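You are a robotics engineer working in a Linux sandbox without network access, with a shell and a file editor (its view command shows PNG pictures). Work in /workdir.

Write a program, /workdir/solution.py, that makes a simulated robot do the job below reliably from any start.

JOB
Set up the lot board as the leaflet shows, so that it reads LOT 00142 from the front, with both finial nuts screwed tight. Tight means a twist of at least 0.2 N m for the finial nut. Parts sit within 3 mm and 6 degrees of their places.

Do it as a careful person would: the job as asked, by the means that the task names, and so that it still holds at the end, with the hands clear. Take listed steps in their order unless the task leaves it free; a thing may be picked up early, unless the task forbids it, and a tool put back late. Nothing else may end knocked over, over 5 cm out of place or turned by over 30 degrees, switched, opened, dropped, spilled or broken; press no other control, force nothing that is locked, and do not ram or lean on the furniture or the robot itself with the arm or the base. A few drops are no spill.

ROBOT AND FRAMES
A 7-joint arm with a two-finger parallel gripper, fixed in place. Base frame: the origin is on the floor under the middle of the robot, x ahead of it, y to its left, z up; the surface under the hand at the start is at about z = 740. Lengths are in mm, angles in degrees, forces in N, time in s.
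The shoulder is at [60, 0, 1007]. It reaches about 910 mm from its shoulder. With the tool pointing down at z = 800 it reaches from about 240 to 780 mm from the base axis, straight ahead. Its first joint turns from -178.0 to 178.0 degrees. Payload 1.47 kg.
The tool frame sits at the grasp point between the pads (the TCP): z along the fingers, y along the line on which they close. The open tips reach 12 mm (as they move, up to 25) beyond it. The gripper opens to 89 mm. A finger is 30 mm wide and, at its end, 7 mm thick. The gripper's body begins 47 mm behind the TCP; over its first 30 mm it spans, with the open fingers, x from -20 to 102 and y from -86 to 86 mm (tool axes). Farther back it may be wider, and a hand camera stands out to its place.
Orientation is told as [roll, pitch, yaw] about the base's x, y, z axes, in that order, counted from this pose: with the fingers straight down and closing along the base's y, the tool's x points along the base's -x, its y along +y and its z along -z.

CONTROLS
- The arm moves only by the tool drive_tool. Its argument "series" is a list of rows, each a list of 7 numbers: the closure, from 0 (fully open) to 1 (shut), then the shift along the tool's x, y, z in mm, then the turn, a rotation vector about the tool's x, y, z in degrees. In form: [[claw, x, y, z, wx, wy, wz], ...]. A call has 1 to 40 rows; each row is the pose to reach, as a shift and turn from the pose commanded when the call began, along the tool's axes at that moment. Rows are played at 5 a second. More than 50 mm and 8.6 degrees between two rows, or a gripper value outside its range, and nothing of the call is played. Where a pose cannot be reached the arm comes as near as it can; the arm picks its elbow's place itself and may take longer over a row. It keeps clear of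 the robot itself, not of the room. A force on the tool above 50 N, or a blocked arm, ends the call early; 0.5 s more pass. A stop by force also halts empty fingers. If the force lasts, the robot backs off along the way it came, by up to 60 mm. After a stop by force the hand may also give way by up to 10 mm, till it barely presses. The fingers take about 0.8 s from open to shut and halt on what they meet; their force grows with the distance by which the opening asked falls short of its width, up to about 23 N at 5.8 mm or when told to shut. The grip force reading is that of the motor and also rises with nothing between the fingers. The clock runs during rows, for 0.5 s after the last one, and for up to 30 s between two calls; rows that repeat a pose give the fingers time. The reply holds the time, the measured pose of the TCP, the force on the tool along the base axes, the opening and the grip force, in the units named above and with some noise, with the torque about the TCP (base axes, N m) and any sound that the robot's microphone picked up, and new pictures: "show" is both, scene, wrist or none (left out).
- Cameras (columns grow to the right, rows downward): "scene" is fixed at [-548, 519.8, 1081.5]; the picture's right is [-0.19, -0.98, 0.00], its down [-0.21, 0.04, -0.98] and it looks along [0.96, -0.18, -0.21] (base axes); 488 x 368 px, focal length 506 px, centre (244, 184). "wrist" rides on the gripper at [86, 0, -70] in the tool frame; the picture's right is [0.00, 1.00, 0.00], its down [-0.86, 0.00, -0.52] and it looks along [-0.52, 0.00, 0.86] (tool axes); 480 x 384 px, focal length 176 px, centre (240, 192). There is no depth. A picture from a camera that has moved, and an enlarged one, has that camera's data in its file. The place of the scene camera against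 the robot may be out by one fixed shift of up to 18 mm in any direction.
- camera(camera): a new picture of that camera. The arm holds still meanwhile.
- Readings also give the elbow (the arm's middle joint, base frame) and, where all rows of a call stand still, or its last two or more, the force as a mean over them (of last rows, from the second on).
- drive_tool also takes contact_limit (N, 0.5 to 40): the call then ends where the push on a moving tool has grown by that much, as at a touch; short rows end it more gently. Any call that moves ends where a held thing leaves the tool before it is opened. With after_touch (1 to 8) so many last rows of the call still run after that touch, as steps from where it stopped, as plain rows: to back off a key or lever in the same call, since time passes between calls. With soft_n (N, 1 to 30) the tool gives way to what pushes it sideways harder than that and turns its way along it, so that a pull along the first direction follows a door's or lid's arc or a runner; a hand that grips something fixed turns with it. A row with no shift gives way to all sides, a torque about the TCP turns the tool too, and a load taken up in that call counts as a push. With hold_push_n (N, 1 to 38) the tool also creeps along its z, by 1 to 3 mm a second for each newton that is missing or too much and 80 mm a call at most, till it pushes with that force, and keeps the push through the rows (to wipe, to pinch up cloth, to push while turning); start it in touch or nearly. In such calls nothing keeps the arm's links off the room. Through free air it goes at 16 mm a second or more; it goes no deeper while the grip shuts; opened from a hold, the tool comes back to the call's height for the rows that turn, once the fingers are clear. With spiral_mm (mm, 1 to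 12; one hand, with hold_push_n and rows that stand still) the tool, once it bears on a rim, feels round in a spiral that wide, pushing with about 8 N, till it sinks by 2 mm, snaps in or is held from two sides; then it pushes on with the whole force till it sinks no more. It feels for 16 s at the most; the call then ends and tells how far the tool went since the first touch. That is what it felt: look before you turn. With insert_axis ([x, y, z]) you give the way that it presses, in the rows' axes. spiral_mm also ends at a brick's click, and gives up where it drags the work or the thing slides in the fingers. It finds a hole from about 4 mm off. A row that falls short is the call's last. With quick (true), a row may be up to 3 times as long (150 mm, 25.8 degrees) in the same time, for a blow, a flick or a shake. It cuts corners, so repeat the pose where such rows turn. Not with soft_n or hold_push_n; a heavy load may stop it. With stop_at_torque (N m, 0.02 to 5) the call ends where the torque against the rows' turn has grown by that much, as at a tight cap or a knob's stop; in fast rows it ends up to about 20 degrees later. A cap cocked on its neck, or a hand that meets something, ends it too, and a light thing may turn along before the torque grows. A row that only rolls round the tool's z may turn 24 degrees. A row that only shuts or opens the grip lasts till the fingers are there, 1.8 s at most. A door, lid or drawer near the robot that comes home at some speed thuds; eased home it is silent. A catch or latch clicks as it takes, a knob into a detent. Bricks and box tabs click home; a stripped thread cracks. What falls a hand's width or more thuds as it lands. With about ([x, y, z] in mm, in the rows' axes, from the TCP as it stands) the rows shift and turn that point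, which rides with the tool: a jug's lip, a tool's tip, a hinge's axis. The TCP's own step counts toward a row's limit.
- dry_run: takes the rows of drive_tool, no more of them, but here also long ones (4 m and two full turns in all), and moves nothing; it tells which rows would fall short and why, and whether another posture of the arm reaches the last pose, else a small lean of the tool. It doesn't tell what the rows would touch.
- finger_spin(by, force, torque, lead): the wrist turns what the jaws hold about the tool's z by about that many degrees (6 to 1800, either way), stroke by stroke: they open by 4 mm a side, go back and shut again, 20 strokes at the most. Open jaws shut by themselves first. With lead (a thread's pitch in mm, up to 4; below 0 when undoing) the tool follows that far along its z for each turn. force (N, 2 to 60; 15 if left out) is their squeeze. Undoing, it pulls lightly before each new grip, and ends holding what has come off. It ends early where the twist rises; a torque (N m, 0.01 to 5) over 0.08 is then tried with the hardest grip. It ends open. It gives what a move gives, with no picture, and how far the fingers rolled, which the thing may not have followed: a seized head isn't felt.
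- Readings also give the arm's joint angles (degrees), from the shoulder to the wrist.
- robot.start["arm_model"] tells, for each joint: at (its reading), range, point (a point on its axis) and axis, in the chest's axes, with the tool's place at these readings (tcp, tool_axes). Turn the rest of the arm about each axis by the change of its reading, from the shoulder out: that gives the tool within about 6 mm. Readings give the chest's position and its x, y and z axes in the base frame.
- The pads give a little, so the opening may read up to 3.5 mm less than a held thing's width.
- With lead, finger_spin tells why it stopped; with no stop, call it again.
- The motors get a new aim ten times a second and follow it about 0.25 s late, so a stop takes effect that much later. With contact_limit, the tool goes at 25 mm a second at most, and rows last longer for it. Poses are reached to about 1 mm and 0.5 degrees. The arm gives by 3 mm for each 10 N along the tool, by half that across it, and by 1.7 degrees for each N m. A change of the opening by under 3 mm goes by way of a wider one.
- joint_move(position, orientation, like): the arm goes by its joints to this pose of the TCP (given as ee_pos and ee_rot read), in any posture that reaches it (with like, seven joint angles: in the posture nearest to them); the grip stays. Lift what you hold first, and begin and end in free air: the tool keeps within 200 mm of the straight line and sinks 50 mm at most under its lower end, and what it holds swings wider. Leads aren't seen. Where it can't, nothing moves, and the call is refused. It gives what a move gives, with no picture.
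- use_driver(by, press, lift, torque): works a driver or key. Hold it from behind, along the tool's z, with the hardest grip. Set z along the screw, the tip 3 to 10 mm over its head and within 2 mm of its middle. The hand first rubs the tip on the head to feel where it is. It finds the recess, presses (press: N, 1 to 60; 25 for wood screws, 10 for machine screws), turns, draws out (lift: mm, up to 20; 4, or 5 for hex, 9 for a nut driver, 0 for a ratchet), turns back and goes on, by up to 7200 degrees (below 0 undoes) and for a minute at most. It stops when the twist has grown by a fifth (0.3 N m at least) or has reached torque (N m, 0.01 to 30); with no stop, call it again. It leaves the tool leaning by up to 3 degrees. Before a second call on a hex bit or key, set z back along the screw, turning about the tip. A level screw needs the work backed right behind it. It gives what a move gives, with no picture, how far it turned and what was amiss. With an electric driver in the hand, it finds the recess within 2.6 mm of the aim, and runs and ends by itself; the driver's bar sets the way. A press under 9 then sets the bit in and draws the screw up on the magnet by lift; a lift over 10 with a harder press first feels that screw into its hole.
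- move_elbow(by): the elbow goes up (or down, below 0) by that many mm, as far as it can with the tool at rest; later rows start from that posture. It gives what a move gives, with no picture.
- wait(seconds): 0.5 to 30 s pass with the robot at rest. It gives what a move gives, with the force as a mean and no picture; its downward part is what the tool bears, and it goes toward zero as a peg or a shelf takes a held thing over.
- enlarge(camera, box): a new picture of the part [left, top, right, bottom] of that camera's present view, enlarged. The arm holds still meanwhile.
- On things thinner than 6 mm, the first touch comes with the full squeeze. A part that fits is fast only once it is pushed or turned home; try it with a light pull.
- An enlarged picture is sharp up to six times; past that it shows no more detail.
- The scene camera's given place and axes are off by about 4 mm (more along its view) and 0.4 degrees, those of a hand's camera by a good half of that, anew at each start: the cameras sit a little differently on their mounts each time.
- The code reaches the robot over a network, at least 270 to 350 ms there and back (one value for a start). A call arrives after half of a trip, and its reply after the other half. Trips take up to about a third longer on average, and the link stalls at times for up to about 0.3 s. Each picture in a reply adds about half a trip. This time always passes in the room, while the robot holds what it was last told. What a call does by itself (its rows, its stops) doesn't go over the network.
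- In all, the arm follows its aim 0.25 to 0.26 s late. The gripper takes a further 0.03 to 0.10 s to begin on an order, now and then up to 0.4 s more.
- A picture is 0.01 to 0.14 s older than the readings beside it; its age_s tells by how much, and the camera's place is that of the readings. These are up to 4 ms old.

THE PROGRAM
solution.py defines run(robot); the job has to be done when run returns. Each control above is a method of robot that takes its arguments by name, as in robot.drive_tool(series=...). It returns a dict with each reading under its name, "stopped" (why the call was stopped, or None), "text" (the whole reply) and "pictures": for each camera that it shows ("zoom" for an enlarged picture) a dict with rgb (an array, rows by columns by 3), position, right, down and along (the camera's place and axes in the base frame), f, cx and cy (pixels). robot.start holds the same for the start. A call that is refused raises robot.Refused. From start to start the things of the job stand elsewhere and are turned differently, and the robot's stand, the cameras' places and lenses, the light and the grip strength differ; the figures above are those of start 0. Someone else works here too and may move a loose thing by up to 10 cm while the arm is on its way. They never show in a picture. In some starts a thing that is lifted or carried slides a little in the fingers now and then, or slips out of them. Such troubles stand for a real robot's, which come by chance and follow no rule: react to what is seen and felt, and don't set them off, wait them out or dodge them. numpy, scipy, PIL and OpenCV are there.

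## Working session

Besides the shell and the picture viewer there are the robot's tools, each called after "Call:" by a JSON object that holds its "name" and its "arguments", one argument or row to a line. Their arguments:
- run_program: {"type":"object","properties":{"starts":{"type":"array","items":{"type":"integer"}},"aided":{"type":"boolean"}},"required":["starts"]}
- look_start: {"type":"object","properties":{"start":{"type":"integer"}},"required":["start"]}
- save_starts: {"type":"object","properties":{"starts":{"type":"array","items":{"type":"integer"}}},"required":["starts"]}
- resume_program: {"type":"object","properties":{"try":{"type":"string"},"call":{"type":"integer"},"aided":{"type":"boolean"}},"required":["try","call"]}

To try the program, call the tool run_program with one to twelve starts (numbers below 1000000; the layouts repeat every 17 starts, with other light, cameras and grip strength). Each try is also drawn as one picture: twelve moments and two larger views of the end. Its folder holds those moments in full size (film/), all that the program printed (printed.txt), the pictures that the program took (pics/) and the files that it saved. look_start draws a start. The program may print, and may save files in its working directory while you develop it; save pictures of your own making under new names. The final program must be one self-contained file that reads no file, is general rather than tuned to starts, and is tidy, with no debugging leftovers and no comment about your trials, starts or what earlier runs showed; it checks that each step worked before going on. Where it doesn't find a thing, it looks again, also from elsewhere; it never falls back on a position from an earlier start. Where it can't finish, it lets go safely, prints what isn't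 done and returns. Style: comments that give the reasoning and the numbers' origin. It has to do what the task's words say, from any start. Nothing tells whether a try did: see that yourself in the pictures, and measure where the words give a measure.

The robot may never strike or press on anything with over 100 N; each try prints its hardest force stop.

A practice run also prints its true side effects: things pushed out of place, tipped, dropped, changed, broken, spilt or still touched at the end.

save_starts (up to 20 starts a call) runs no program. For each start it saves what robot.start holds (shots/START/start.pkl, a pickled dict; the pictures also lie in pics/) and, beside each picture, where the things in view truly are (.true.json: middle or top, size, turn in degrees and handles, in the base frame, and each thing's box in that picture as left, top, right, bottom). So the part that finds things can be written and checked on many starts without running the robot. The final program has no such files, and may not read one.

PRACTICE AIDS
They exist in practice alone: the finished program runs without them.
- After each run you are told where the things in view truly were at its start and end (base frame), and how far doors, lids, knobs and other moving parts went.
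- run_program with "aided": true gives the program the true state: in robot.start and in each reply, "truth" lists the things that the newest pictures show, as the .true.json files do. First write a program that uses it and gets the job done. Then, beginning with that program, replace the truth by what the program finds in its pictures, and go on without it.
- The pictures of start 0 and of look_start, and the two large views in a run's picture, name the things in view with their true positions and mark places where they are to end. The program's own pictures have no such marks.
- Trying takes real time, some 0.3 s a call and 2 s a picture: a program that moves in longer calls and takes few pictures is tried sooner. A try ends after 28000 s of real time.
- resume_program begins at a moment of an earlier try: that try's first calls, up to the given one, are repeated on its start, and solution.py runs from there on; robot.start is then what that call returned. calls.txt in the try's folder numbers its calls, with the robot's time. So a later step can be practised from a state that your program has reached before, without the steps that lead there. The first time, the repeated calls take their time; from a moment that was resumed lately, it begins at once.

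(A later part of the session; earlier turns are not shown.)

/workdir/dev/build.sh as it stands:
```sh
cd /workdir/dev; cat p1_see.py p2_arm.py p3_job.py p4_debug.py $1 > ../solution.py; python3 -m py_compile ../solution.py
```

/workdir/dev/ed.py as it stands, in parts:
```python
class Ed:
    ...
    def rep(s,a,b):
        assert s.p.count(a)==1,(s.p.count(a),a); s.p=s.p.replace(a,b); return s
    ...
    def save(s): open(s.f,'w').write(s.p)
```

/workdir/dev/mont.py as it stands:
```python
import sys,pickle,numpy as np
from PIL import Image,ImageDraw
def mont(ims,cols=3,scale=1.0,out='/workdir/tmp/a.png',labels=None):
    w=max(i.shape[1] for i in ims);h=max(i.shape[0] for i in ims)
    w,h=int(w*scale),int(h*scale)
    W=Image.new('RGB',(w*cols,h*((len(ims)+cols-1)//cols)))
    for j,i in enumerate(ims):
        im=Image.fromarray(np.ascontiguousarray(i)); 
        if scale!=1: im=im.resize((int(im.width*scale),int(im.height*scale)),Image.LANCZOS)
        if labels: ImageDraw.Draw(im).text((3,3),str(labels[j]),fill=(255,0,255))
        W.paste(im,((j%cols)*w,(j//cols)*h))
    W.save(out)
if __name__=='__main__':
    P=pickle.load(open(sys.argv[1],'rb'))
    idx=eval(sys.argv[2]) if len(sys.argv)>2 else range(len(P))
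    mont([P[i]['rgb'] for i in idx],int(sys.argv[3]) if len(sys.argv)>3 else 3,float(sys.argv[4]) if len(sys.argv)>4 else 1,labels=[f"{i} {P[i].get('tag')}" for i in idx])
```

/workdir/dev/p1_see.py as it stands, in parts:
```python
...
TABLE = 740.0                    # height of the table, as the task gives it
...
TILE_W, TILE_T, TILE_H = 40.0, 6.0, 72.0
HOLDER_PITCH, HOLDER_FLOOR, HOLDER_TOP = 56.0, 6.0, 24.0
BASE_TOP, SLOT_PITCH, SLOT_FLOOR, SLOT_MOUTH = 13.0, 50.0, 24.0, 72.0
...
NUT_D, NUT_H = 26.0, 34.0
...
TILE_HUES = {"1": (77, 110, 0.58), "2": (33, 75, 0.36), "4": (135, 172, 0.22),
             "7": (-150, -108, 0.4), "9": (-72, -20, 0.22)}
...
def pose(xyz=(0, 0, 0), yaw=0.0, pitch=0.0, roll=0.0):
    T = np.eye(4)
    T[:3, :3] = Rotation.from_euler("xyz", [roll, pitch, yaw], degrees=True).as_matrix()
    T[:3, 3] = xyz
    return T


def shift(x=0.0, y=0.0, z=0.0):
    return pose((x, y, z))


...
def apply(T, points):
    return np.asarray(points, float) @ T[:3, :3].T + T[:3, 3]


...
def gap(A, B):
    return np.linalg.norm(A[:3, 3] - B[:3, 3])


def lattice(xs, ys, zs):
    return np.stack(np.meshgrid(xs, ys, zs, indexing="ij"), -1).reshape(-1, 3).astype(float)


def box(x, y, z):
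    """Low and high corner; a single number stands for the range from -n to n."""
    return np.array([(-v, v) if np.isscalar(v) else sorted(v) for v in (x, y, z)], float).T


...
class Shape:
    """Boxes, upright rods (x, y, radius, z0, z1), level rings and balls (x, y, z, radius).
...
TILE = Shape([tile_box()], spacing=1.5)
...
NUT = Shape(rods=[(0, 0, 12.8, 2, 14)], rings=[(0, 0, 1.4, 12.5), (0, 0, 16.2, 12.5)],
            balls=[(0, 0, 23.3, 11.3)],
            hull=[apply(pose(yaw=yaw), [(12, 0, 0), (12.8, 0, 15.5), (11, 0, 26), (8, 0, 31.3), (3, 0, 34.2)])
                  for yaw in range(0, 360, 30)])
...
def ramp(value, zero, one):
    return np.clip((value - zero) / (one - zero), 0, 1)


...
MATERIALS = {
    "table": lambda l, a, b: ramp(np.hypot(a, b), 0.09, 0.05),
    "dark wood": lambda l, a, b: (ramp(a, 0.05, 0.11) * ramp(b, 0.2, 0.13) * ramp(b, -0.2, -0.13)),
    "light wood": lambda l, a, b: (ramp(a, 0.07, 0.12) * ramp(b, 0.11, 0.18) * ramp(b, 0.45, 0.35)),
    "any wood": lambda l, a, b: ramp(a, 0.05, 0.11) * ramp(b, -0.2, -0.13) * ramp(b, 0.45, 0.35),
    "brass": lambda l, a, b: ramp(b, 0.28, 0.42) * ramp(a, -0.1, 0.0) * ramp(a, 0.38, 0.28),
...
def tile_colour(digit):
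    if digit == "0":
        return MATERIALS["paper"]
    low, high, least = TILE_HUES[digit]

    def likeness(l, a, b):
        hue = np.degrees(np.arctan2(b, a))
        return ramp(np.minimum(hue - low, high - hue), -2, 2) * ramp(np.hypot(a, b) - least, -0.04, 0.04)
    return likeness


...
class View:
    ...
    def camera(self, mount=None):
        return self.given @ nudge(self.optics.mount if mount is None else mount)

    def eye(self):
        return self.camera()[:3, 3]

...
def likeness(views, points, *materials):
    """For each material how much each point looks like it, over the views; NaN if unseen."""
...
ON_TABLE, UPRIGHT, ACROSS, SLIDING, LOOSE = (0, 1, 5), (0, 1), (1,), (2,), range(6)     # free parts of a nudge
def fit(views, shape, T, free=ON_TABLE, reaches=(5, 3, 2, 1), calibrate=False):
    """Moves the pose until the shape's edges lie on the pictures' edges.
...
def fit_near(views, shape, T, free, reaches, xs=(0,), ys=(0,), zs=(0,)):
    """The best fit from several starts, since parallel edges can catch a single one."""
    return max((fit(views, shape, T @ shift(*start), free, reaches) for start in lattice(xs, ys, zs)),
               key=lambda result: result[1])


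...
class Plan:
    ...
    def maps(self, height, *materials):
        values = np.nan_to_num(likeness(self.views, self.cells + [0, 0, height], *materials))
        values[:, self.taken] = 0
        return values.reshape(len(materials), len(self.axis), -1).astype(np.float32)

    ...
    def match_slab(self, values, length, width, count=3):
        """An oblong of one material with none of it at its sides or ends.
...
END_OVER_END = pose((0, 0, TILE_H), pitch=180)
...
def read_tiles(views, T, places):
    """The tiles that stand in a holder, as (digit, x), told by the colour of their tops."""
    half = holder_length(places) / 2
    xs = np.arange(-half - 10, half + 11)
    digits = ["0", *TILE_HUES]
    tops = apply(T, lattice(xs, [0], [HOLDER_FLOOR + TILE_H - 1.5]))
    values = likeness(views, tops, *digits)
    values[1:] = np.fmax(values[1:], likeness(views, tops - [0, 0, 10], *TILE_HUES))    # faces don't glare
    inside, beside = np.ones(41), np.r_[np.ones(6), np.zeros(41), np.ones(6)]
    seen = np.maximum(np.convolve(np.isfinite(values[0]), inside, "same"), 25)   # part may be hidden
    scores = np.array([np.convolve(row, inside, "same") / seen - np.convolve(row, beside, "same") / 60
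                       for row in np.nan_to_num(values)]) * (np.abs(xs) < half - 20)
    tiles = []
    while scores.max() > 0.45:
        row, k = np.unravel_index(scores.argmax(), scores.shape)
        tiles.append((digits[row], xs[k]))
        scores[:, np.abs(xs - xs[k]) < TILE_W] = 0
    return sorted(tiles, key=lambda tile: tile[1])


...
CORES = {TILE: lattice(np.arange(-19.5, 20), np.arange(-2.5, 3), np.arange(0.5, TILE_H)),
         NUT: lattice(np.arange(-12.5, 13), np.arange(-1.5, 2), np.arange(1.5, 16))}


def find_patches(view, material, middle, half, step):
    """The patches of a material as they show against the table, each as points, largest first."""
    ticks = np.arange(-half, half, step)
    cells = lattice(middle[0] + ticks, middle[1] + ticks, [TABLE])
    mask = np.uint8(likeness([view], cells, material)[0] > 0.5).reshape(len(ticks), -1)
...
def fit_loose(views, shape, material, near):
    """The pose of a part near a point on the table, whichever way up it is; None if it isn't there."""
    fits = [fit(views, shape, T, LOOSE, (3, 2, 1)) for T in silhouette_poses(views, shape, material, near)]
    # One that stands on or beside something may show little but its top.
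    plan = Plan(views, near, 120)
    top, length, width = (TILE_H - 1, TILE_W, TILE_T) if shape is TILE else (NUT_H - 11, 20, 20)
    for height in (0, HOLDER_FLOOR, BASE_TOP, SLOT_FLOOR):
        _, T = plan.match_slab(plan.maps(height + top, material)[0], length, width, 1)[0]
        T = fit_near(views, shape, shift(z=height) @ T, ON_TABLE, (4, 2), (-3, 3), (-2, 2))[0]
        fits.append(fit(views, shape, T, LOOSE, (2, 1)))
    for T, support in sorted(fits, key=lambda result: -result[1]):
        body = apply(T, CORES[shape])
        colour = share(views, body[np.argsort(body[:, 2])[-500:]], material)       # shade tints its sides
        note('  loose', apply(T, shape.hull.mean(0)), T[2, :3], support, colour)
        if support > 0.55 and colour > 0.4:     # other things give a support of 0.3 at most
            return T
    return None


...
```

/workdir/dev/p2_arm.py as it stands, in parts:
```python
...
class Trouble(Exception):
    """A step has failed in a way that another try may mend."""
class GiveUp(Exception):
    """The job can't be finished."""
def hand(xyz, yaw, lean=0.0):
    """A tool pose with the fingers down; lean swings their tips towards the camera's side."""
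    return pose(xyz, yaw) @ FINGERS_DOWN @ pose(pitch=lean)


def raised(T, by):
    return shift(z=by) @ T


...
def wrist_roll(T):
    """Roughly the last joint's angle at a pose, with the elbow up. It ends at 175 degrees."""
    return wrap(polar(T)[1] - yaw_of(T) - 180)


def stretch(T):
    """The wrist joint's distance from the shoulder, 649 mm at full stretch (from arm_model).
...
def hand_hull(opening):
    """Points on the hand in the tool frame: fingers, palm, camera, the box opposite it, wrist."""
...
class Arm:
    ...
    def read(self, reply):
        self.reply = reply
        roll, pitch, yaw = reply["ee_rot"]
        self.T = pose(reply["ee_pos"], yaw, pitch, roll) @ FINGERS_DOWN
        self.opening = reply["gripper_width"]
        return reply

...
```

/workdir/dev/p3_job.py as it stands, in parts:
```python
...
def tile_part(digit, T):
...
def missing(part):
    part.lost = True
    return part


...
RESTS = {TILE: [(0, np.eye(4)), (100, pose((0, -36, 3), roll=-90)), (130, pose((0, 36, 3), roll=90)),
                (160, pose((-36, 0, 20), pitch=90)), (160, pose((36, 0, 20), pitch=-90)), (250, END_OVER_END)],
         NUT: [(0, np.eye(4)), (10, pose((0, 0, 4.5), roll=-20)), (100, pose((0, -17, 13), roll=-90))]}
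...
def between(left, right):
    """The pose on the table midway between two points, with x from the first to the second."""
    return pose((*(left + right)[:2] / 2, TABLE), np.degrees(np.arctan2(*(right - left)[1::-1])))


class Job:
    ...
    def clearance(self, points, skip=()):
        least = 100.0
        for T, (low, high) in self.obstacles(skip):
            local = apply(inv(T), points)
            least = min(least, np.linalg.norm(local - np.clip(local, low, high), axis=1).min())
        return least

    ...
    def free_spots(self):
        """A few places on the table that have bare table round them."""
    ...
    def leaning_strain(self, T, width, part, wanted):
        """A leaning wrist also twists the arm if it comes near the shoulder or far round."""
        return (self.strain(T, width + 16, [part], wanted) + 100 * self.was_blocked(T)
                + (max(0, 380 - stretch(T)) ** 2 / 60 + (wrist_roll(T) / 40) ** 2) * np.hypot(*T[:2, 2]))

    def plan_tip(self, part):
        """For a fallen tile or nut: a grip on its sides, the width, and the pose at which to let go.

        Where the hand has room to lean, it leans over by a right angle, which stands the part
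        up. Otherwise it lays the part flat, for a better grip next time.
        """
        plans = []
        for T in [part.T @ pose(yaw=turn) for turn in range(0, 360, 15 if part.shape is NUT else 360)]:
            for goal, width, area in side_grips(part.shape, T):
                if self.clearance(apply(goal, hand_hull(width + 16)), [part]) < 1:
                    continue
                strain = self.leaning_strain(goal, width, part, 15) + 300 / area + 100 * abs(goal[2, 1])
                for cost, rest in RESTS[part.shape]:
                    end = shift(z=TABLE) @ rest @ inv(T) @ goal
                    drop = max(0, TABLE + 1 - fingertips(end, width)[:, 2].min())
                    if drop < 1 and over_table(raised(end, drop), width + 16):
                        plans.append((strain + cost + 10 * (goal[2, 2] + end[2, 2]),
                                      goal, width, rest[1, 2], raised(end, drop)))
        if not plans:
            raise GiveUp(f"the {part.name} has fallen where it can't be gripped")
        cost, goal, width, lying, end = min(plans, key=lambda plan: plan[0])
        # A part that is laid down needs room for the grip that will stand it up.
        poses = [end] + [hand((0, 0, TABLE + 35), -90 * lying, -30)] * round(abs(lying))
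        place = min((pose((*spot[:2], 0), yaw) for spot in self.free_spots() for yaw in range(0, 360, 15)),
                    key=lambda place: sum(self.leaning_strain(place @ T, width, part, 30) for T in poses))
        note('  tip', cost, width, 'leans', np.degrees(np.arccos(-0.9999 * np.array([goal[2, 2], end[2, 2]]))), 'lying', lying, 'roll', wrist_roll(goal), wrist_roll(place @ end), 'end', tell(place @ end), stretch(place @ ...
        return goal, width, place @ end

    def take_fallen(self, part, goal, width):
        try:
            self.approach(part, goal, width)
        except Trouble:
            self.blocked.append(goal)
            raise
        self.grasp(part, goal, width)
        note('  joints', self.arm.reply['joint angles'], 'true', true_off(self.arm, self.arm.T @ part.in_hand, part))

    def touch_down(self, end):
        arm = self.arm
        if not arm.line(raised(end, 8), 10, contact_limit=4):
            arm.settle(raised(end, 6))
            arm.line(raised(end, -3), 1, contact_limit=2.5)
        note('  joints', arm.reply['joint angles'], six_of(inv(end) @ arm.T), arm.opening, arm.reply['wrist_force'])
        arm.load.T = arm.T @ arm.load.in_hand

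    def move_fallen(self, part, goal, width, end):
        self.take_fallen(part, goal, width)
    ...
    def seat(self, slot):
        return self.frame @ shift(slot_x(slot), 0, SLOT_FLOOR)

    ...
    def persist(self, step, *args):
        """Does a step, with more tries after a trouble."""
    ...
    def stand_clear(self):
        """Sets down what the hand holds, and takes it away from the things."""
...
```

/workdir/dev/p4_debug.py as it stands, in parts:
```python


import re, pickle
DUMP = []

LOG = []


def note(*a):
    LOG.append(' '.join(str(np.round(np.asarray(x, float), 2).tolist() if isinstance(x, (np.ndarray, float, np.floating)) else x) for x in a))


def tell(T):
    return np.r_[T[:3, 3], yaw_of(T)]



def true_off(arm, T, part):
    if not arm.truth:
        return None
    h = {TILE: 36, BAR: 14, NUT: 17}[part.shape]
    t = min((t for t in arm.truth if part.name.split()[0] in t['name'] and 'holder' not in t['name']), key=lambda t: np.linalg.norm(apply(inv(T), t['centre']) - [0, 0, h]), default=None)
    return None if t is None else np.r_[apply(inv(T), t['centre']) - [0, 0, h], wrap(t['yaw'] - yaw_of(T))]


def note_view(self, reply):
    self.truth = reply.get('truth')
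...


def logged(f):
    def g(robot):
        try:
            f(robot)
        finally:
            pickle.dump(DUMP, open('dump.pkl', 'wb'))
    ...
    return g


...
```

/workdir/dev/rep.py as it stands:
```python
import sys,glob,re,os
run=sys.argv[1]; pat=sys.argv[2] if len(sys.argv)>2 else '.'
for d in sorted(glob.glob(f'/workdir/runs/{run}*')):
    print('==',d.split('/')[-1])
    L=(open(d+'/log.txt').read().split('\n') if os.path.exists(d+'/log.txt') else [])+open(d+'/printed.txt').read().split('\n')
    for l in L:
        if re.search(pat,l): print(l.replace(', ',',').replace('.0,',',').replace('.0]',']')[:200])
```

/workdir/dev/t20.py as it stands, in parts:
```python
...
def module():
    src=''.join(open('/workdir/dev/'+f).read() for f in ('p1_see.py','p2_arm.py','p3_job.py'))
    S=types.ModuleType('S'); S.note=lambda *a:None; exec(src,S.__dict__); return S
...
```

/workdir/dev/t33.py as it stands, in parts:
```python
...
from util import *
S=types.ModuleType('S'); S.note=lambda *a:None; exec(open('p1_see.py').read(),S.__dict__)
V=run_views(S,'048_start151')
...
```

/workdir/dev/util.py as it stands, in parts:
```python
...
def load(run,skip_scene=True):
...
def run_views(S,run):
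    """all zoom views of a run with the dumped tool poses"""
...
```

View /workdir/tmp/a.png

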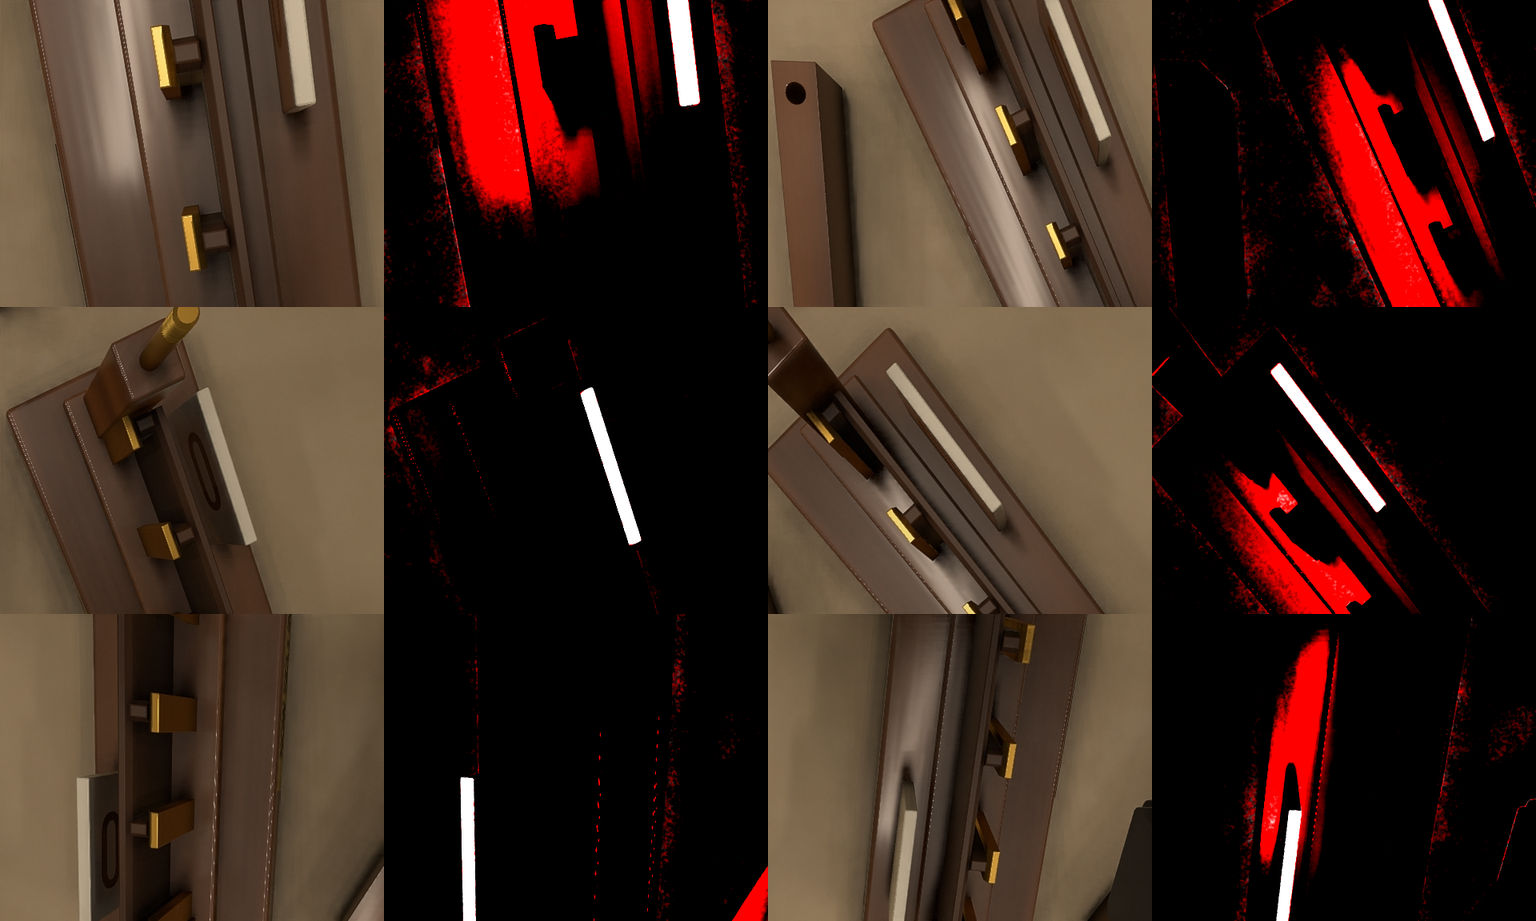

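```bash
cd /workdir/dev && python3 - <<'EOF'
from ed import Ed
e=Ed('p1_see.py')
e.rep('''    if digit == "0":
        return MATERIALS["paper"]
''','''    if digit == "0":        # its hue is -117 degrees or less, that of glare on the wood -108 or more
        return lambda l, a, b: MATERIALS["paper"](l, a, b) * ramp(a - 0.35 * b, 0.005, -0.015)
''')
e.rep('''    values = likeness(views, tops, *digits)
''','''    values = likeness(views, tops, "paper", *TILE_HUES)
''')
e.rep('''         NUT: lattice(np.arange(-12.5, 13), np.arange(-1.5, 2), np.arange(1.5, 16))}
''','''         NUT: lattice(np.arange(-12.5, 13), np.arange(-1.5, 2), np.arange(1.5, 16))}
ON_EDGE = pose((-TILE_H / 2, 0, TILE_W / 2), pitch=90)
# The ways a part can stand: its shape and pose then, and its top's height, length and width.
STANCES = {TILE: [(TILE, np.eye(4), TILE_H - 1, TILE_W, TILE_T),
                  (Shape([box(TILE_H / 2, TILE_T / 2, (0, TILE_W))], spacing=1.5), ON_EDGE, TILE_W - 1, TILE_H, TILE_T)],
           NUT: [(NUT, np.eye(4), NUT_H - 11, 20, 20)]}
''')
e.between('''    top, length, width = (TILE_H - 1, TILE_W''','''    for T, support in sorted(fits, key=lambda result: -result[1]):
        body''','''    for standing, stance, top, length, width in STANCES[shape]:
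        for height in (0, HOLDER_FLOOR, BASE_TOP, SLOT_FLOOR):
            _, T = plan.match_slab(plan.maps(height + top, material)[0], length, width, 1)[0]
            T = fit_near(views, standing, shift(z=height) @ T, ON_TABLE, (4, 2), (-3, 3), (-2, 2))[0]
            fits.append(fit(views, shape, T @ stance, LOOSE, (2, 1)))
''')
e.save()
e=Ed('p3_job.py')
e.rep('''(160, pose((-36, 0, 20), pitch=90)), (160, pose((36, 0, 20), pitch=-90)), (250''','''(160, ON_EDGE), (160, ON_EDGE @ END_OVER_END), (250''')
e.save()
EOF
cat ed.py; grep -n -A22 'def fit_loose(' p1_see.py
cat > t34.py <<'EOF'
import sys,glob,re,types,pickle
import numpy as np
from util import *
S=types.ModuleType('S'); S.note=lambda *a:print(*[np.round(x,2) if not isinstance(x,str) else x for x in a]); exec(open('p1_see.py').read(),S.__dict__)
print((S.ON_EDGE@S.END_OVER_END).round(1), S.pose((36, 0, 20), pitch=-90).round(1))
V=run_views(S,'048_start151')
T=S.fit_loose(V[21:24],S.TILE,'0',np.array([379,420,740.]))
print(T)
EOF
python3 t34.py; grep -n '' ../runs/048_start151/calls.txt | sed -n 46,54p
```

```text
class Ed:
    def __init__(s,f): s.f='/workdir/dev/'+f; s.p=open(s.f).read()
    def rep(s,a,b):
        assert s.p.count(a)==1,(s.p.count(a),a); s.p=s.p.replace(a,b); return s
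    def between(s,a,b,new):
        assert s.p.count(a)==1,(s.p.count(a),a)
        i=s.p.index(a); j=s.p.index(b,i+1); s.p=s.p[:i]+new+s.p[j:]; return s
    def save(s): open(s.f,'w').write(s.p)
760:def fit_loose(views, shape, material, near):
761-    """The pose of a part near a point on the table, whichever way up it is; None if it isn't there."""
762-    fits = [fit(views, shape, T, LOOSE, (3, 2, 1)) for T in silhouette_poses(views, shape, material, near)]
763-    # One that stands on or beside something may show little but its top.
764-    plan = Plan(views, near, 120)
765-    for standing, stance, top, length, width in STANCES[shape]:
766-        for height in (0, HOLDER_FLOOR, BASE_TOP, SLOT_FLOOR):
767-            _, T = plan.match_slab(plan.maps(height + top, material)[0], length, width, 1)[0]
768-            T = fit_near(views, standing, shift(z=height) @ T, ON_TABLE, (4, 2), (-3, 3), (-2, 2))[0]
769-            fits.append(fit(views, shape, T @ stance, LOOSE, (2, 1)))
770-    for T, support in sorted(fits, key=lambda result: -result[1]):
771-        body = apply(T, CORES[shape])
772-        colour = share(views, body[np.argsort(body[:, 2])[-500:]], material)       # shade tints its sides
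773-        note('  loose', apply(T, shape.hull.mean(0)), T[2, :3], support, colour)
774-        if support > 0.55 and colour > 0.4:     # other things give a support of 0.3 at most
775-            return T
776-    return None
777-
778-
779-def bar_middle(views, near):
780-    """The pose of the bar's middle, at any height and slope, as the colours tell it; not its roll."""
781-    half, along = 402, np.r_[-150:-45:10, 50:155:10]        # the plate is left out, being pale
782-    maps = [np.subtract(*Plan([view], near, half).maps(0, "any wood", "table")) for view in views]
[[-0.  0. -1. 36.]
 [ 0.  1.  0.  0.]
 [ 1.  0. -0. 20.]
 [ 0.  0.  0.  1.]] [[ 0. -0. -1. 36.]
 [ 0.  1. -0.  0.]
 [ 1.  0.  0. 20.]
 [ 0.  0.  0.  1.]]
  loose [383.88 406.43 773.73] [-1.   -0.01 -0.01] 0.74 0.88
[[ 1.54717150e-02 -5.92252793e-01 -8.05603659e-01  4.12877255e+02]
 [-1.79015441e-03 -8.05715213e-01  5.92300423e-01  3.85108549e+02]
 [-9.99878703e-01 -7.72174837e-03 -1.35260201e-02  7.74216894e+02]
 [ 0.00000000e+00  0.00000000e+00  0.00000000e+00  1.00000000e+00]]
46:46 127.9 s drive_tool
47:47 128.2 s enlarge
48:48 130.9 s drive_tool
49:49 131.3 s enlarge
50:50 133.9 s drive_tool
51:51 134.3 s enlarge
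52:52 138.7 s drive_tool
53:53 139.2 s enlarge
54:54 142.0 s drive_tool
```

```bash
cd /workdir && grep -E ' 11[0-9]\.| 12[0-4]\.' runs/048_start151/calls.txt; grep -E 'start|Try|try' runs/048_start151/printed.txt | head -3; cat > dev/e8.py <<'EOF'


def trial(robot):
    robot.start = {**robot.wait(seconds=0.5), "pictures": robot.camera(camera="wrist")["pictures"]}
    job = Job(robot)
    job.persist(job.survey)
    job.persist(job.calibrate)
    job.tile = missing(tile_part("0", raised(job.seat(0), 150)))
    job.tile.in_hand = np.eye(4)
    try:
        job.persist(job.set_tile, 0)
        print('done')
    except GiveUp as why:
        print('gave up', why)
    job.stand_clear()


run = logged(trial)
EOF
sh dev/build.sh e8.py
```

```text
37 110.7 s drive_tool
38 115.5 s drive_tool
39 118.0 s drive_tool
40 120.1 s drive_tool
41 120.4 s enlarge
42 122.6 s drive_tool
43 123.0 s enlarge
Trying again: the tile 0 slipped out of the fingers.
Trying again: the tile 0 wasn't between the fingers.
Trying again: the tile 0 isn't where it was.
```

Call:
{"name": "resume_program", "arguments": {
  "try": "048_start151",
  "call": 39
}}

```text
start 151: the program ran to its end; ended at 724 s after 246 calls; force stops 0; side effects: none; picture: runs/049_start151/film.png
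truly, at the start (base frame, mm): lot board frame middle [440.0, 326.0, 809.0], turned -36.0 degrees; number zero tile middle [179.0, 481.0, 782.0], turned -28.0 degrees; number zero tile middle [727.0, -2.0, 782.0], turned -37.0 degrees; number one tile middle [593.0, 100.0, 782.0], turned -37.0 degrees; number four tile middle [129.0, 507.0, 782.0], turned -28.0 degrees; number two tile middle [637.0, 66.0, 782.0], turned -37.0 degrees; header bar middle [334.0, 209.0, 754.0], turned -62.0 degrees; finial nut middle [138.0, 321.0, 757.0], turned 149.0 degrees; finial nut middle [447.0, 31.0, 757.0], turned 165.0 degrees; number nine tile middle [682.0, 32.0, 782.0], turned -37.0 degrees; tile holder middle [660.0, 49.0, 752.0], turned -37.0 degrees
truly, at the end (base frame, mm): lot board frame middle [440.0, 326.0, 809.0], turned -36.0 degrees; number zero tile middle [179.0, 481.0, 782.0], turned -28.0 degrees; number zero tile middle [358.0, 384.0, 800.0], turned -36.0 degrees; number one tile middle [593.0, 100.0, 782.0], turned -37.0 degrees; number four tile middle [129.0, 507.0, 782.0], turned -28.0 degrees; number two tile middle [637.0, 66.0, 782.0], turned -37.0 degrees; header bar middle [334.0, 209.0, 754.0], turned -62.0 degrees; finial nut middle [138.0, 321.0, 757.0], turned 149.0 degrees; finial nut middle [447.0, 31.0, 757.0], turned 165.0 degrees
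Trying again: the tile 0 won't stand.
done
```

```bash
cd /workdir && python3 dev/rep.py 049_start151 'DROP|TROUBLE|examine|patches|measure|face|tip|joints|gripped' | cut -c1-220 | head -70
```

```text
== 049_start151
  measure tile 0 [362.78,382.45,764,-35.92] 0.84 0.0 [4.04,0.35,-0] true None
  patches [387,409,508] [610,345,488]
  examine tile 0 [383.28,406.04,775.82] [-1,0,0.01] true None
  face [0.3,0.63]
  tip 135.99 72.0 leans [30.01,60] lying -1.0 roll -2.5 10.0 end [407.18,495.81,764.13,-135] 395.37 [300.17,44.09]
  gripped 72.1 [0.43,0.09,0.25,-0.31,-0.1,0.16] [-0.3,0.6,-0.4]
  joints [64.4,51.8,-20.4,66.8,12.2,93.9,-9.3] true None
  joints [107.1,43.3,-56.5,135.4,-9.6,-41.2,44.3] [96.93,1.01,-55.46,0.23,0.3,0.1] 72.1 [0.6,-0.9,-0.3]
  patches [365,468,3032] [600,360,1204]
  examine tile 0 [366.37,467.74,742.62] [-0.02,1,-0] true None
  face [0.35,0.03,0.03]
  tip 114.52 72.0 leans [0.81,0.81] lying -1.0 roll 6.71 152.14 end [475.82,128.27,759.46,45] 359.15 [26.43,79.29]
  gripped 72.1 [0.17,-0.11,-1.44,-0,-0,-0.05] [-0.8,-0.1,-0.7]
  joints [65.3,33.4,-9.9,101.7,7.7,45.5,1.7] true None
  joints [52,19.3,-33.2,135.6,21.6,29.7,136.4] [-0.43,-0.11,-1.34,0,-0.2,0] 72.1 [-0.7,-0.9,0.7]
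  examine tile 0 [489.94,141.72,742.87] [-0,1,-0.01] true None
  face [0.35,0.05,0.06]
  tip 112.68 40.0 leans [0.81,0.81] lying -1.0 roll 61.22 -90.44 end [489.75,423.18,764.95,-45] 527.15 [41.92,31.83]
  gripped 40.0 [0.02,-0.44,0.25,0.2,-0.4,0.03] [-0.6,0.8,-0.1]
  joints [56.3,19.3,-40.1,129.5,21.2,37.4,45.7] true None
  joints [55.7,41.1,-13.5,93.8,12.4,46.9,-98.2] [-0.87,-0.23,-0.85,0.4,0.2,0.1] 40.0 [0.4,-0.3,1.5]
  examine tile 0 [503.2,409.86,742.22] [0,1,-0] true None
  face [0.35,0.03,0.02]
  tip 1.37 40.0 leans [30.01,60] lying 0.0 roll -89.36 86.52 end [397.73,510.73,805.87,150] 566.32 [5.01]
  gripped 39.8 [0.41,-0.21,-0.27,0.08,0.1,-0.21] [-0.1,0.4,0.6]
  joints [60.2,41.6,-6.6,88.8,-29.5,59.2,-62.6] true None
  joints [93.4,56,-27.2,79.7,-38,70.9,124.3] [5.22,0.26,-3.01,-0.09,0.4,0.05] 39.8 [-0.4,0.1,1.1]
  examine tile 0 [420.47,497.6,776.21] [0,0,1] true None
  face [0.06,0.05,0.62,1.14]
  tip 106.02 40.0 leans [30.01,60] lying 1.0 roll 81.98 96.28 end [440.61,474.67,766.88,135] 603.99 [37.37,30.97]
  gripped 40.0 [0.97,-0.18,0.56,-0.15,-0.2,0.26] [0.5,-0.5,0.6]
  joints [56.9,47.7,-22.7,76.4,46.1,76.9,51.4] true None
  joints [94.5,73.8,-45.3,66.1,-11.1,75.8,117.2] [1.12,-0.08,-0.11,0.11,0,0.05] 40.0 [0.1,0,0.3]
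  examine tile 0 [452.43,463.81,742.94] [0.02,1,0.01] true None
  face [0.35,0.79,1.42]
  tip 1.64 40.0 leans [30.01,60] lying 0.0 roll 93.42 -110.03 end [445.05,179.33,787.87,-45] 480.34 [10.21]
  gripped 39.9 [-0.12,-0.2,-0.2,0.06,0.1,0.11] [-0.6,-0.4,-0.2]
  joints [69,49.3,-41.9,87.4,63.9,74.7,50.6] true None
  joints [126.4,-75.5,-111.1,107.1,-17.9,75.1,-109.5] [0.6,-0.06,-0.82,0.07,0,-0.1] 39.9 [0.1,0,1.1]
TROUBLE the tile 0 won't stand [445.1,179,828.3,-44.97] 630.4
  examine tile 0 [424.89,199.59,776.48] [0,0,1] true None
  face [0.04,0.04,0.91,0.52]
  measure tile 0 [425.35,199.62,740,44.14] 1.0 1.0 [0.35,-0.29,-0] true None
  gripped 6.0 [-0.21,-0.01,-0.16,-0.15,0.1,-0.26] [0.1,-1,-0.2]
```

View /workdir/runs/049_start151/film.png

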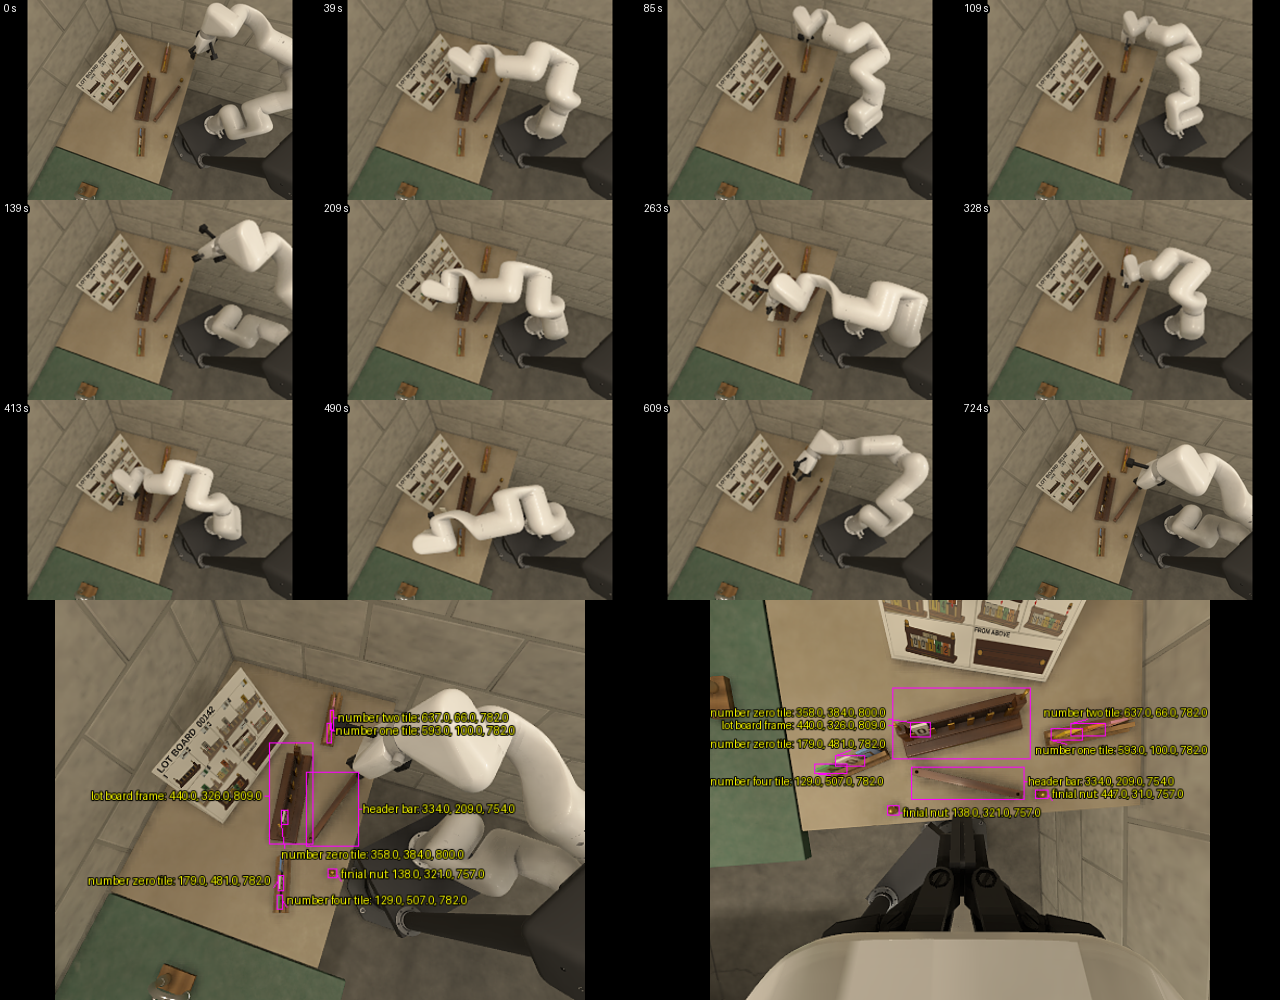

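```bash
cd /workdir/dev && python3 - <<'EOF'
from ed import Ed
e=Ed('p3_job.py')
e.between('''        if not plans:
            raise GiveUp(f"the {part.name} has fallen where it can't be gripped")
        cost, goal''','''    def take_fallen(''','''        places = [pose((*spot[:2], 0), yaw) for spot in self.free_spots() for yaw in range(0, 360, 15)]
        options, kinds = [(np.inf,)], set()
        for cost, goal, width, lying, end in sorted(plans, key=lambda plan: plan[0]):
            kind = (width, round(lying), *end[2, :3].round(1))      # alike in the room they need to let go
            if kind in kinds or cost > min(option[0] for option in options):
                continue
            kinds.add(kind)
            # A part that is laid down needs room for the grip that will stand it up.
            poses = [end] + [hand((0, 0, TABLE + 35), -90 * lying, -30)] * round(abs(lying))
            options += [(cost + sum(self.leaning_strain(place @ T, width, part, 30) for T in poses),
                         goal, width, place @ end) for place in places
                        if self.clearance(apply(place @ end, hand_hull(width + 16)), [part]) > 6]
        if len(options) == 1:
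            raise GiveUp(f"the {part.name} has fallen where it can't be gripped")
        best = min(options, key=lambda option: option[0])
        note('  tip', best[0], len(kinds), best[2], 'leans', np.degrees(np.arccos(-0.9999 * np.array([best[1][2, 2], best[3][2, 2]]))), 'roll', wrist_roll(best[1]), wrist_roll(best[3]), 'end', tell(best[3]), stretch(best[3]), self.leaning_strain(best[3], best[2], part, 30))
        return best[1:]

''')
e.rep('''        arm.load.T = arm.T @ arm.load.in_hand

    def move_fallen''','''        if gap(arm.T, end) > 25:
            self.blocked.append(end)
            raise Trouble(f"something is in the way of setting the {arm.load.name} down")
        arm.load.T = arm.T @ arm.load.in_hand

    def move_fallen''')
e.save()
EOF
sh build.sh e8.py; grep -n -A45 'def plan_tip' p3_job.py | cut -c1-130
```

```text
681:    def plan_tip(self, part):
682-        """For a fallen tile or nut: a grip on its sides, the width, and the pose at which to let go.
683-
684-        Where the hand has room to lean, it leans over by a right angle, which stands the part
685-        up. Otherwise it lays the part flat, for a better grip next time.
686-        """
687-        plans = []
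688-        for T in [part.T @ pose(yaw=turn) for turn in range(0, 360, 15 if part.shape is NUT else 360)]:
689-            for goal, width, area in side_grips(part.shape, T):
690-                if self.clearance(apply(goal, hand_hull(width + 16)), [part]) < 1:
691-                    continue
692-                strain = self.leaning_strain(goal, width, part, 15) + 300 / area + 100 * abs(goal[2, 1])
693-                for cost, rest in RESTS[part.shape]:
694-                    end = shift(z=TABLE) @ rest @ inv(T) @ goal
695-                    drop = max(0, TABLE + 1 - fingertips(end, width)[:, 2].min())
696-                    if drop < 1 and over_table(raised(end, drop), width + 16):
697-                        plans.append((strain + cost + 10 * (goal[2, 2] + end[2, 2]),
698-                                      goal, width, rest[1, 2], raised(end, drop)))
699-        places = [pose((*spot[:2], 0), yaw) for spot in self.free_spots() for yaw in range(0, 360, 15)]
700-        options, kinds = [(np.inf,)], set()
701-        for cost, goal, width, lying, end in sorted(plans, key=lambda plan: plan[0]):
702-            kind = (width, round(lying), *end[2, :3].round(1))      # alike in the room they need to let go
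703-            if kind in kinds or cost > min(option[0] for option in options):
704-                continue
705-            kinds.add(kind)
706-            # A part that is laid down needs room for the grip that will stand it up.
707-            poses = [end] + [hand((0, 0, TABLE + 35), -90 * lying, -30)] * round(abs(lying))
708-            options += [(cost + sum(self.leaning_strain(place @ T, width, part, 30) for T in poses),
709-                         goal, width, place @ end) for place in places
710-                        if self.clearance(apply(place @ end, hand_hull(width + 16)), [part]) > 6]
711-        if len(options) == 1:
712-            raise GiveUp(f"the {part.name} has fallen where it can't be gripped")
713-        best = min(options, key=lambda option: option[0])
714-        note('  tip', best[0], len(kinds), best[2], 'leans', np.degrees(np.arccos(-0.9999 * np.array([best[1][2, 2], best[3][2
715-        return best[1:]
716-
717-    def take_fallen(self, part, goal, width):
718-        try:
719-            self.approach(part, goal, width)
720-        except Trouble:
721-            self.blocked.append(goal)
722-            raise
723-        self.grasp(part, goal, width)
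724-        note('  joints', self.arm.reply['joint angles'], 'true', true_off(self.arm, self.arm.T @ part.in_hand, part))
725-
726-    def touch_down(self, end):
```

Call:
{"name": "resume_program", "arguments": {
  "try": "048_start151",
  "call": 39
}}

```text
start 151: the program ran to its end; ended at 792 s after 276 calls; force stops 0; side effects: none; picture: runs/050_start151/film.png
truly, at the start (base frame, mm): lot board frame middle [440.0, 326.0, 809.0], turned -36.0 degrees; number zero tile middle [179.0, 481.0, 782.0], turned -28.0 degrees; number zero tile middle [727.0, -2.0, 782.0], turned -37.0 degrees; number one tile middle [593.0, 100.0, 782.0], turned -37.0 degrees; number four tile middle [129.0, 507.0, 782.0], turned -28.0 degrees; number two tile middle [637.0, 66.0, 782.0], turned -37.0 degrees; header bar middle [334.0, 209.0, 754.0], turned -62.0 degrees; finial nut middle [138.0, 321.0, 757.0], turned 149.0 degrees; finial nut middle [447.0, 31.0, 757.0], turned 165.0 degrees; number nine tile middle [682.0, 32.0, 782.0], turned -37.0 degrees; tile holder middle [660.0, 49.0, 752.0], turned -37.0 degrees
truly, at the end (base frame, mm): lot board frame middle [440.0, 326.0, 809.0], turned -36.0 degrees; number zero tile middle [179.0, 481.0, 782.0], turned -28.0 degrees; number zero tile middle [383.0, 515.0, 760.0], turned 46.0 degrees; number one tile middle [593.0, 100.0, 782.0], turned -37.0 degrees; number four tile middle [129.0, 507.0, 782.0], turned -28.0 degrees; number two tile middle [637.0, 66.0, 782.0], turned -37.0 degrees; header bar middle [334.0, 209.0, 754.0], turned -62.0 degrees; finial nut middle [138.0, 321.0, 757.0], turned 149.0 degrees; finial nut middle [447.0, 31.0, 757.0], turned 165.0 degrees
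Trying again: the tile 0 was in the fingers' way.
Trying again: the tile 0 won't stand.
Trying again: the tile 0 wasn't between the fingers.
gave up the tile 0 has fallen where it can't be gripped
```

```bash
cd /workdir && python3 dev/rep.py 050_start151 'DROP|TROUBLE|examine|patches|measure|face|tip|joints|gripped|spot' | cut -c1-220 | awk '!/spot/ || n++<8' | head -70
```

```text
== 050_start151
  measure tile 0 [355.33,387.76,764,-35.98] 0.84 0.0 [-4.94,0.16,-0] true None
  patches [599,361,784] [382,412,436]
  examine tile 0 [656.26,331.47,770.32] [0,0.08,1] true None
  face [0.03,0.03,0.22,0.23]
  spot [488.04,139.15,740] 75.53
  spot [455.04,166.15,740] 71.92
  spot [488.04,97.15,740] 66.0
  spot [521.04,40.15,740] 62.36
  spot [398.04,517.15,740] 75.0
  spot [131.04,403.15,740] 66.0
  spot [428.04,196.15,740] 63.52
  spot [428.04,490.15,740] 71.33
  tip 301.55 1 40.0 leans [30.01,30.02] roll -2.96 73.42 end [380.77,521.78,823.57,165] 514.04 2.5
TROUBLE the tile 0 was in the fingers' way [641,321.9,829.9,-148.1] 243.5
  patches [637,304,1484] [361,421,644]
  examine tile 0 [381.33,406.08,765.74] [-1,-0.02,-0.01] true None
  face [0.16,0.18,0.08,0.08]
  tip 154.58 3 72.0 leans [15.02,15.02] roll -1.68 76.08 end [495.86,125.62,785.02,120] 398.11 6.74
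  gripped 72.0 [-0.57,0.02,-0.71,-0.08,-0,0.08] [-1.1,0.8,0.9]
  joints [56.8,33.4,-6.1,93.6,2.9,68.1,-3.4] true None
  joints [37.7,20.8,-27.3,125.9,33.9,46,45.6] [0.74,0.22,4.07,-0.15,-0.1,0.19] 72.0 [0.4,0.8,-0.9]
  examine tile 0 [488.53,137.93,758.92] [1,0.07,0.01] true None
  face [0.46,0.85]
  tip 140.45 1 6.0 leans [0.81,0.81] roll -11.83 -0.37 end [377.58,541.99,772.5,-120] 552.32 0.0
  gripped 5.8 [0.33,0.04,-0.3,0.1,0.1,-0.16] [-0.5,-0.5,2.3]
  joints [53.3,17.9,-35,128.3,16.9,38.1,-24.2] true None
  joints [73.2,45.5,-17.8,85.9,16.8,51.2,-10.3] [0.43,-0.68,-0.2,0.4,-0,-0.1] 5.8 [-0.6,0.1,-0.2]
  examine tile 0 [368.73,528.05,760.82] [-1,-0.02,0] true None
  face [0.48,0.91]
  tip 140.39 4 6.0 leans [0.81,0.81] roll -0.26 3.17 end [503.93,145.71,772.5,-165] 391.43 0.07
  gripped 6.2 [-0.29,0.35,0.1,-0,-0.2,-0.14] [-0.9,0.1,0.6]
  joints [73.9,43.3,-18.9,84.6,15.7,54.9,-9.4] true None
  joints [54.3,22,-35.7,128.6,22.5,35.2,-13] [-0.76,0.42,-5.4,0.1,0.1,0.1] 6.2 [0.5,0,0.9]
  examine tile 0 [484.39,140.45,759.9] [-1,0,-0.01] true None
  face [0.04,0.04,0.46,0.84]
  tip 140.38 1 6.0 leans [0.81,0.81] roll 3.94 -1.85 end [393.55,536.85,772.5,-120] 556.17 0.02
  gripped 5.8 [-0.37,0.08,0.3,-0.2,-0.4,0.11] [-0.5,0.9,0.2]
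  joints [59.8,19.3,-41.9,128.3,20.1,39.2,-10.5] true None
  joints [74.9,46.8,-22.5,84.5,20.8,52.9,-13.9] [-0.25,0.67,-3.3,0.2,-0,-0.1] 5.8 [-0.1,-0.5,0]
  examine tile 0 [385.7,521.92,760.45] [-1,-0.01,0] true None
  face [0.48,0.9]
  tip 140.58 4 6.0 leans [0.81,0.81] roll -1.84 21.87 end [473.44,165.96,772.5,180] 369.72 0.24
  gripped 6.0 [0.25,-0.17,0,-0,0.2,0.42] [-0.7,0,-0.1]
  joints [75.5,44.4,-23.3,84,19.7,55.4,-12.5] true None
  joints [63,20.3,-40.1,132.6,23.4,34.2,5] [0.66,-0.54,-3.4,-0.1,-0.3,0.1] 6.0 [-1,-0.2,0.6]
  examine tile 0 [456.04,165.23,760.33] [-1,0.07,0] true None
  face [0.05,0.05,0.81,0.44]
  tip 140.62 1 6.0 leans [0.81,0.81] roll 22.2 -2.01 end [392.45,531.81,772.5,-120] 551.31 0.05
  gripped 6.2 [0.06,0.08,-0.8,-0.1,0.2,0.04] [1.2,-0.7,0.8]
  joints [66.6,15.9,-44.5,133,18.4,36.8,8.9] true None
  joints [76.5,46.9,-24.5,85.4,22.5,52.9,-15.1] [0.04,0.49,-0.9,0.2,-0.4,-0.2] 6.2 [-0.9,0.8,0.7]
TROUBLE the tile 0 won't stand [392.2,531.7,813.3,-120.1] 707.1
  examine tile 0 [494.65,525.05,844.19] [0.04,-0.01,1] true None
  face [0.38,0.52]
  tip 118.63 1 40.0 leans [60,30.01] roll 19.07 -82.02 end [428.34,488.46,769.57,-45] 565.87 3.01
  gripped 0.3 [-0.62,0.95,0.04,-0.04,0.4,0.02] [-0.2,0.3,-0.3]
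TROUBLE the tile 0 wasn't between the fingers [472.4,510,856.5,-148] 750.6
  patches [630,314,1692] [377,526,608]
  examine tile 0 [614.25,398.34,769.23] [0.01,0.11,0.99] true None
  face [-0.1,-0.1,0.09,0.08]
gave up the tile 0 has fallen where it can't be gripped
```

```bash
cd /workdir && grep -E 'survey|loose' runs/050_start151/log.txt | cut -c1-200 | awk 'NR<4 || /0\.[5-9][0-9]? [01]\.[0-9]*$/' | head -30; grep -c . runs/050_start151/log.txt; cd dev; cat > t35.py <<'EOF'
import sys,glob,re,types,pickle
import numpy as np
from util import *
S=types.ModuleType('S'); S.note=lambda *a:None; exec(open('p1_see.py').read(),S.__dict__)
V=run_views(S,'050_start151')
idx=[i for i,v in enumerate(V) if 600<v.f<730]
print(len(V),idx)
idx=idx[-9:-6]+idx[-3:]+[i for i in idx if i>11][:3]
mont([V[i].rgb for i in idx],3,0.9,labels=idx)
EOF
python3 t35.py
```

```text
survey 3 frame [444.8, 327.31, 740.0, -36.02] bar [338.05, 210.84, 740.0, 118.08] nuts [452.58, 29.29, 740.0, -0.0] [140.58, 323.29, 740.0, -0.0] leaflet [575.58, 404.29, 740.0, -57.0]
  loose [656.26, 331.47, 770.32] [0.0, 0.08, 1.0] 0.62 0.85
  loose [586.4, 387.9, 790.75] [0.09, 0.01, 1.0] 0.4 0.98
  loose [381.33, 406.08, 765.74] [-1.0, -0.02, -0.01] 0.71 0.9
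  loose [488.53, 137.93, 758.92] [1.0, 0.07, 0.01] 0.71 0.93
  loose [368.73, 528.05, 760.82] [-1.0, -0.02, 0.0] 0.62 0.92
  loose [484.39, 140.45, 759.9] [-1.0, 0.0, -0.01] 0.7 0.94
  loose [385.7, 521.92, 760.45] [-1.0, -0.01, 0.0] 0.6 0.94
  loose [456.04, 165.23, 760.33] [-1.0, 0.07, 0.0] 0.73 0.96
  loose [614.25, 398.34, 769.23] [0.01, 0.11, 0.99] 0.73 0.75
163
72 [4, 13, 14, 15, 19, 20, 21, 23, 24, 25, 26, 27, 28, 32, 33, 34, 37, 38, 39, 42, 43, 44, 48, 49, 50, 53, 54, 55, 59, 60, 61, 65, 66, 67]
```

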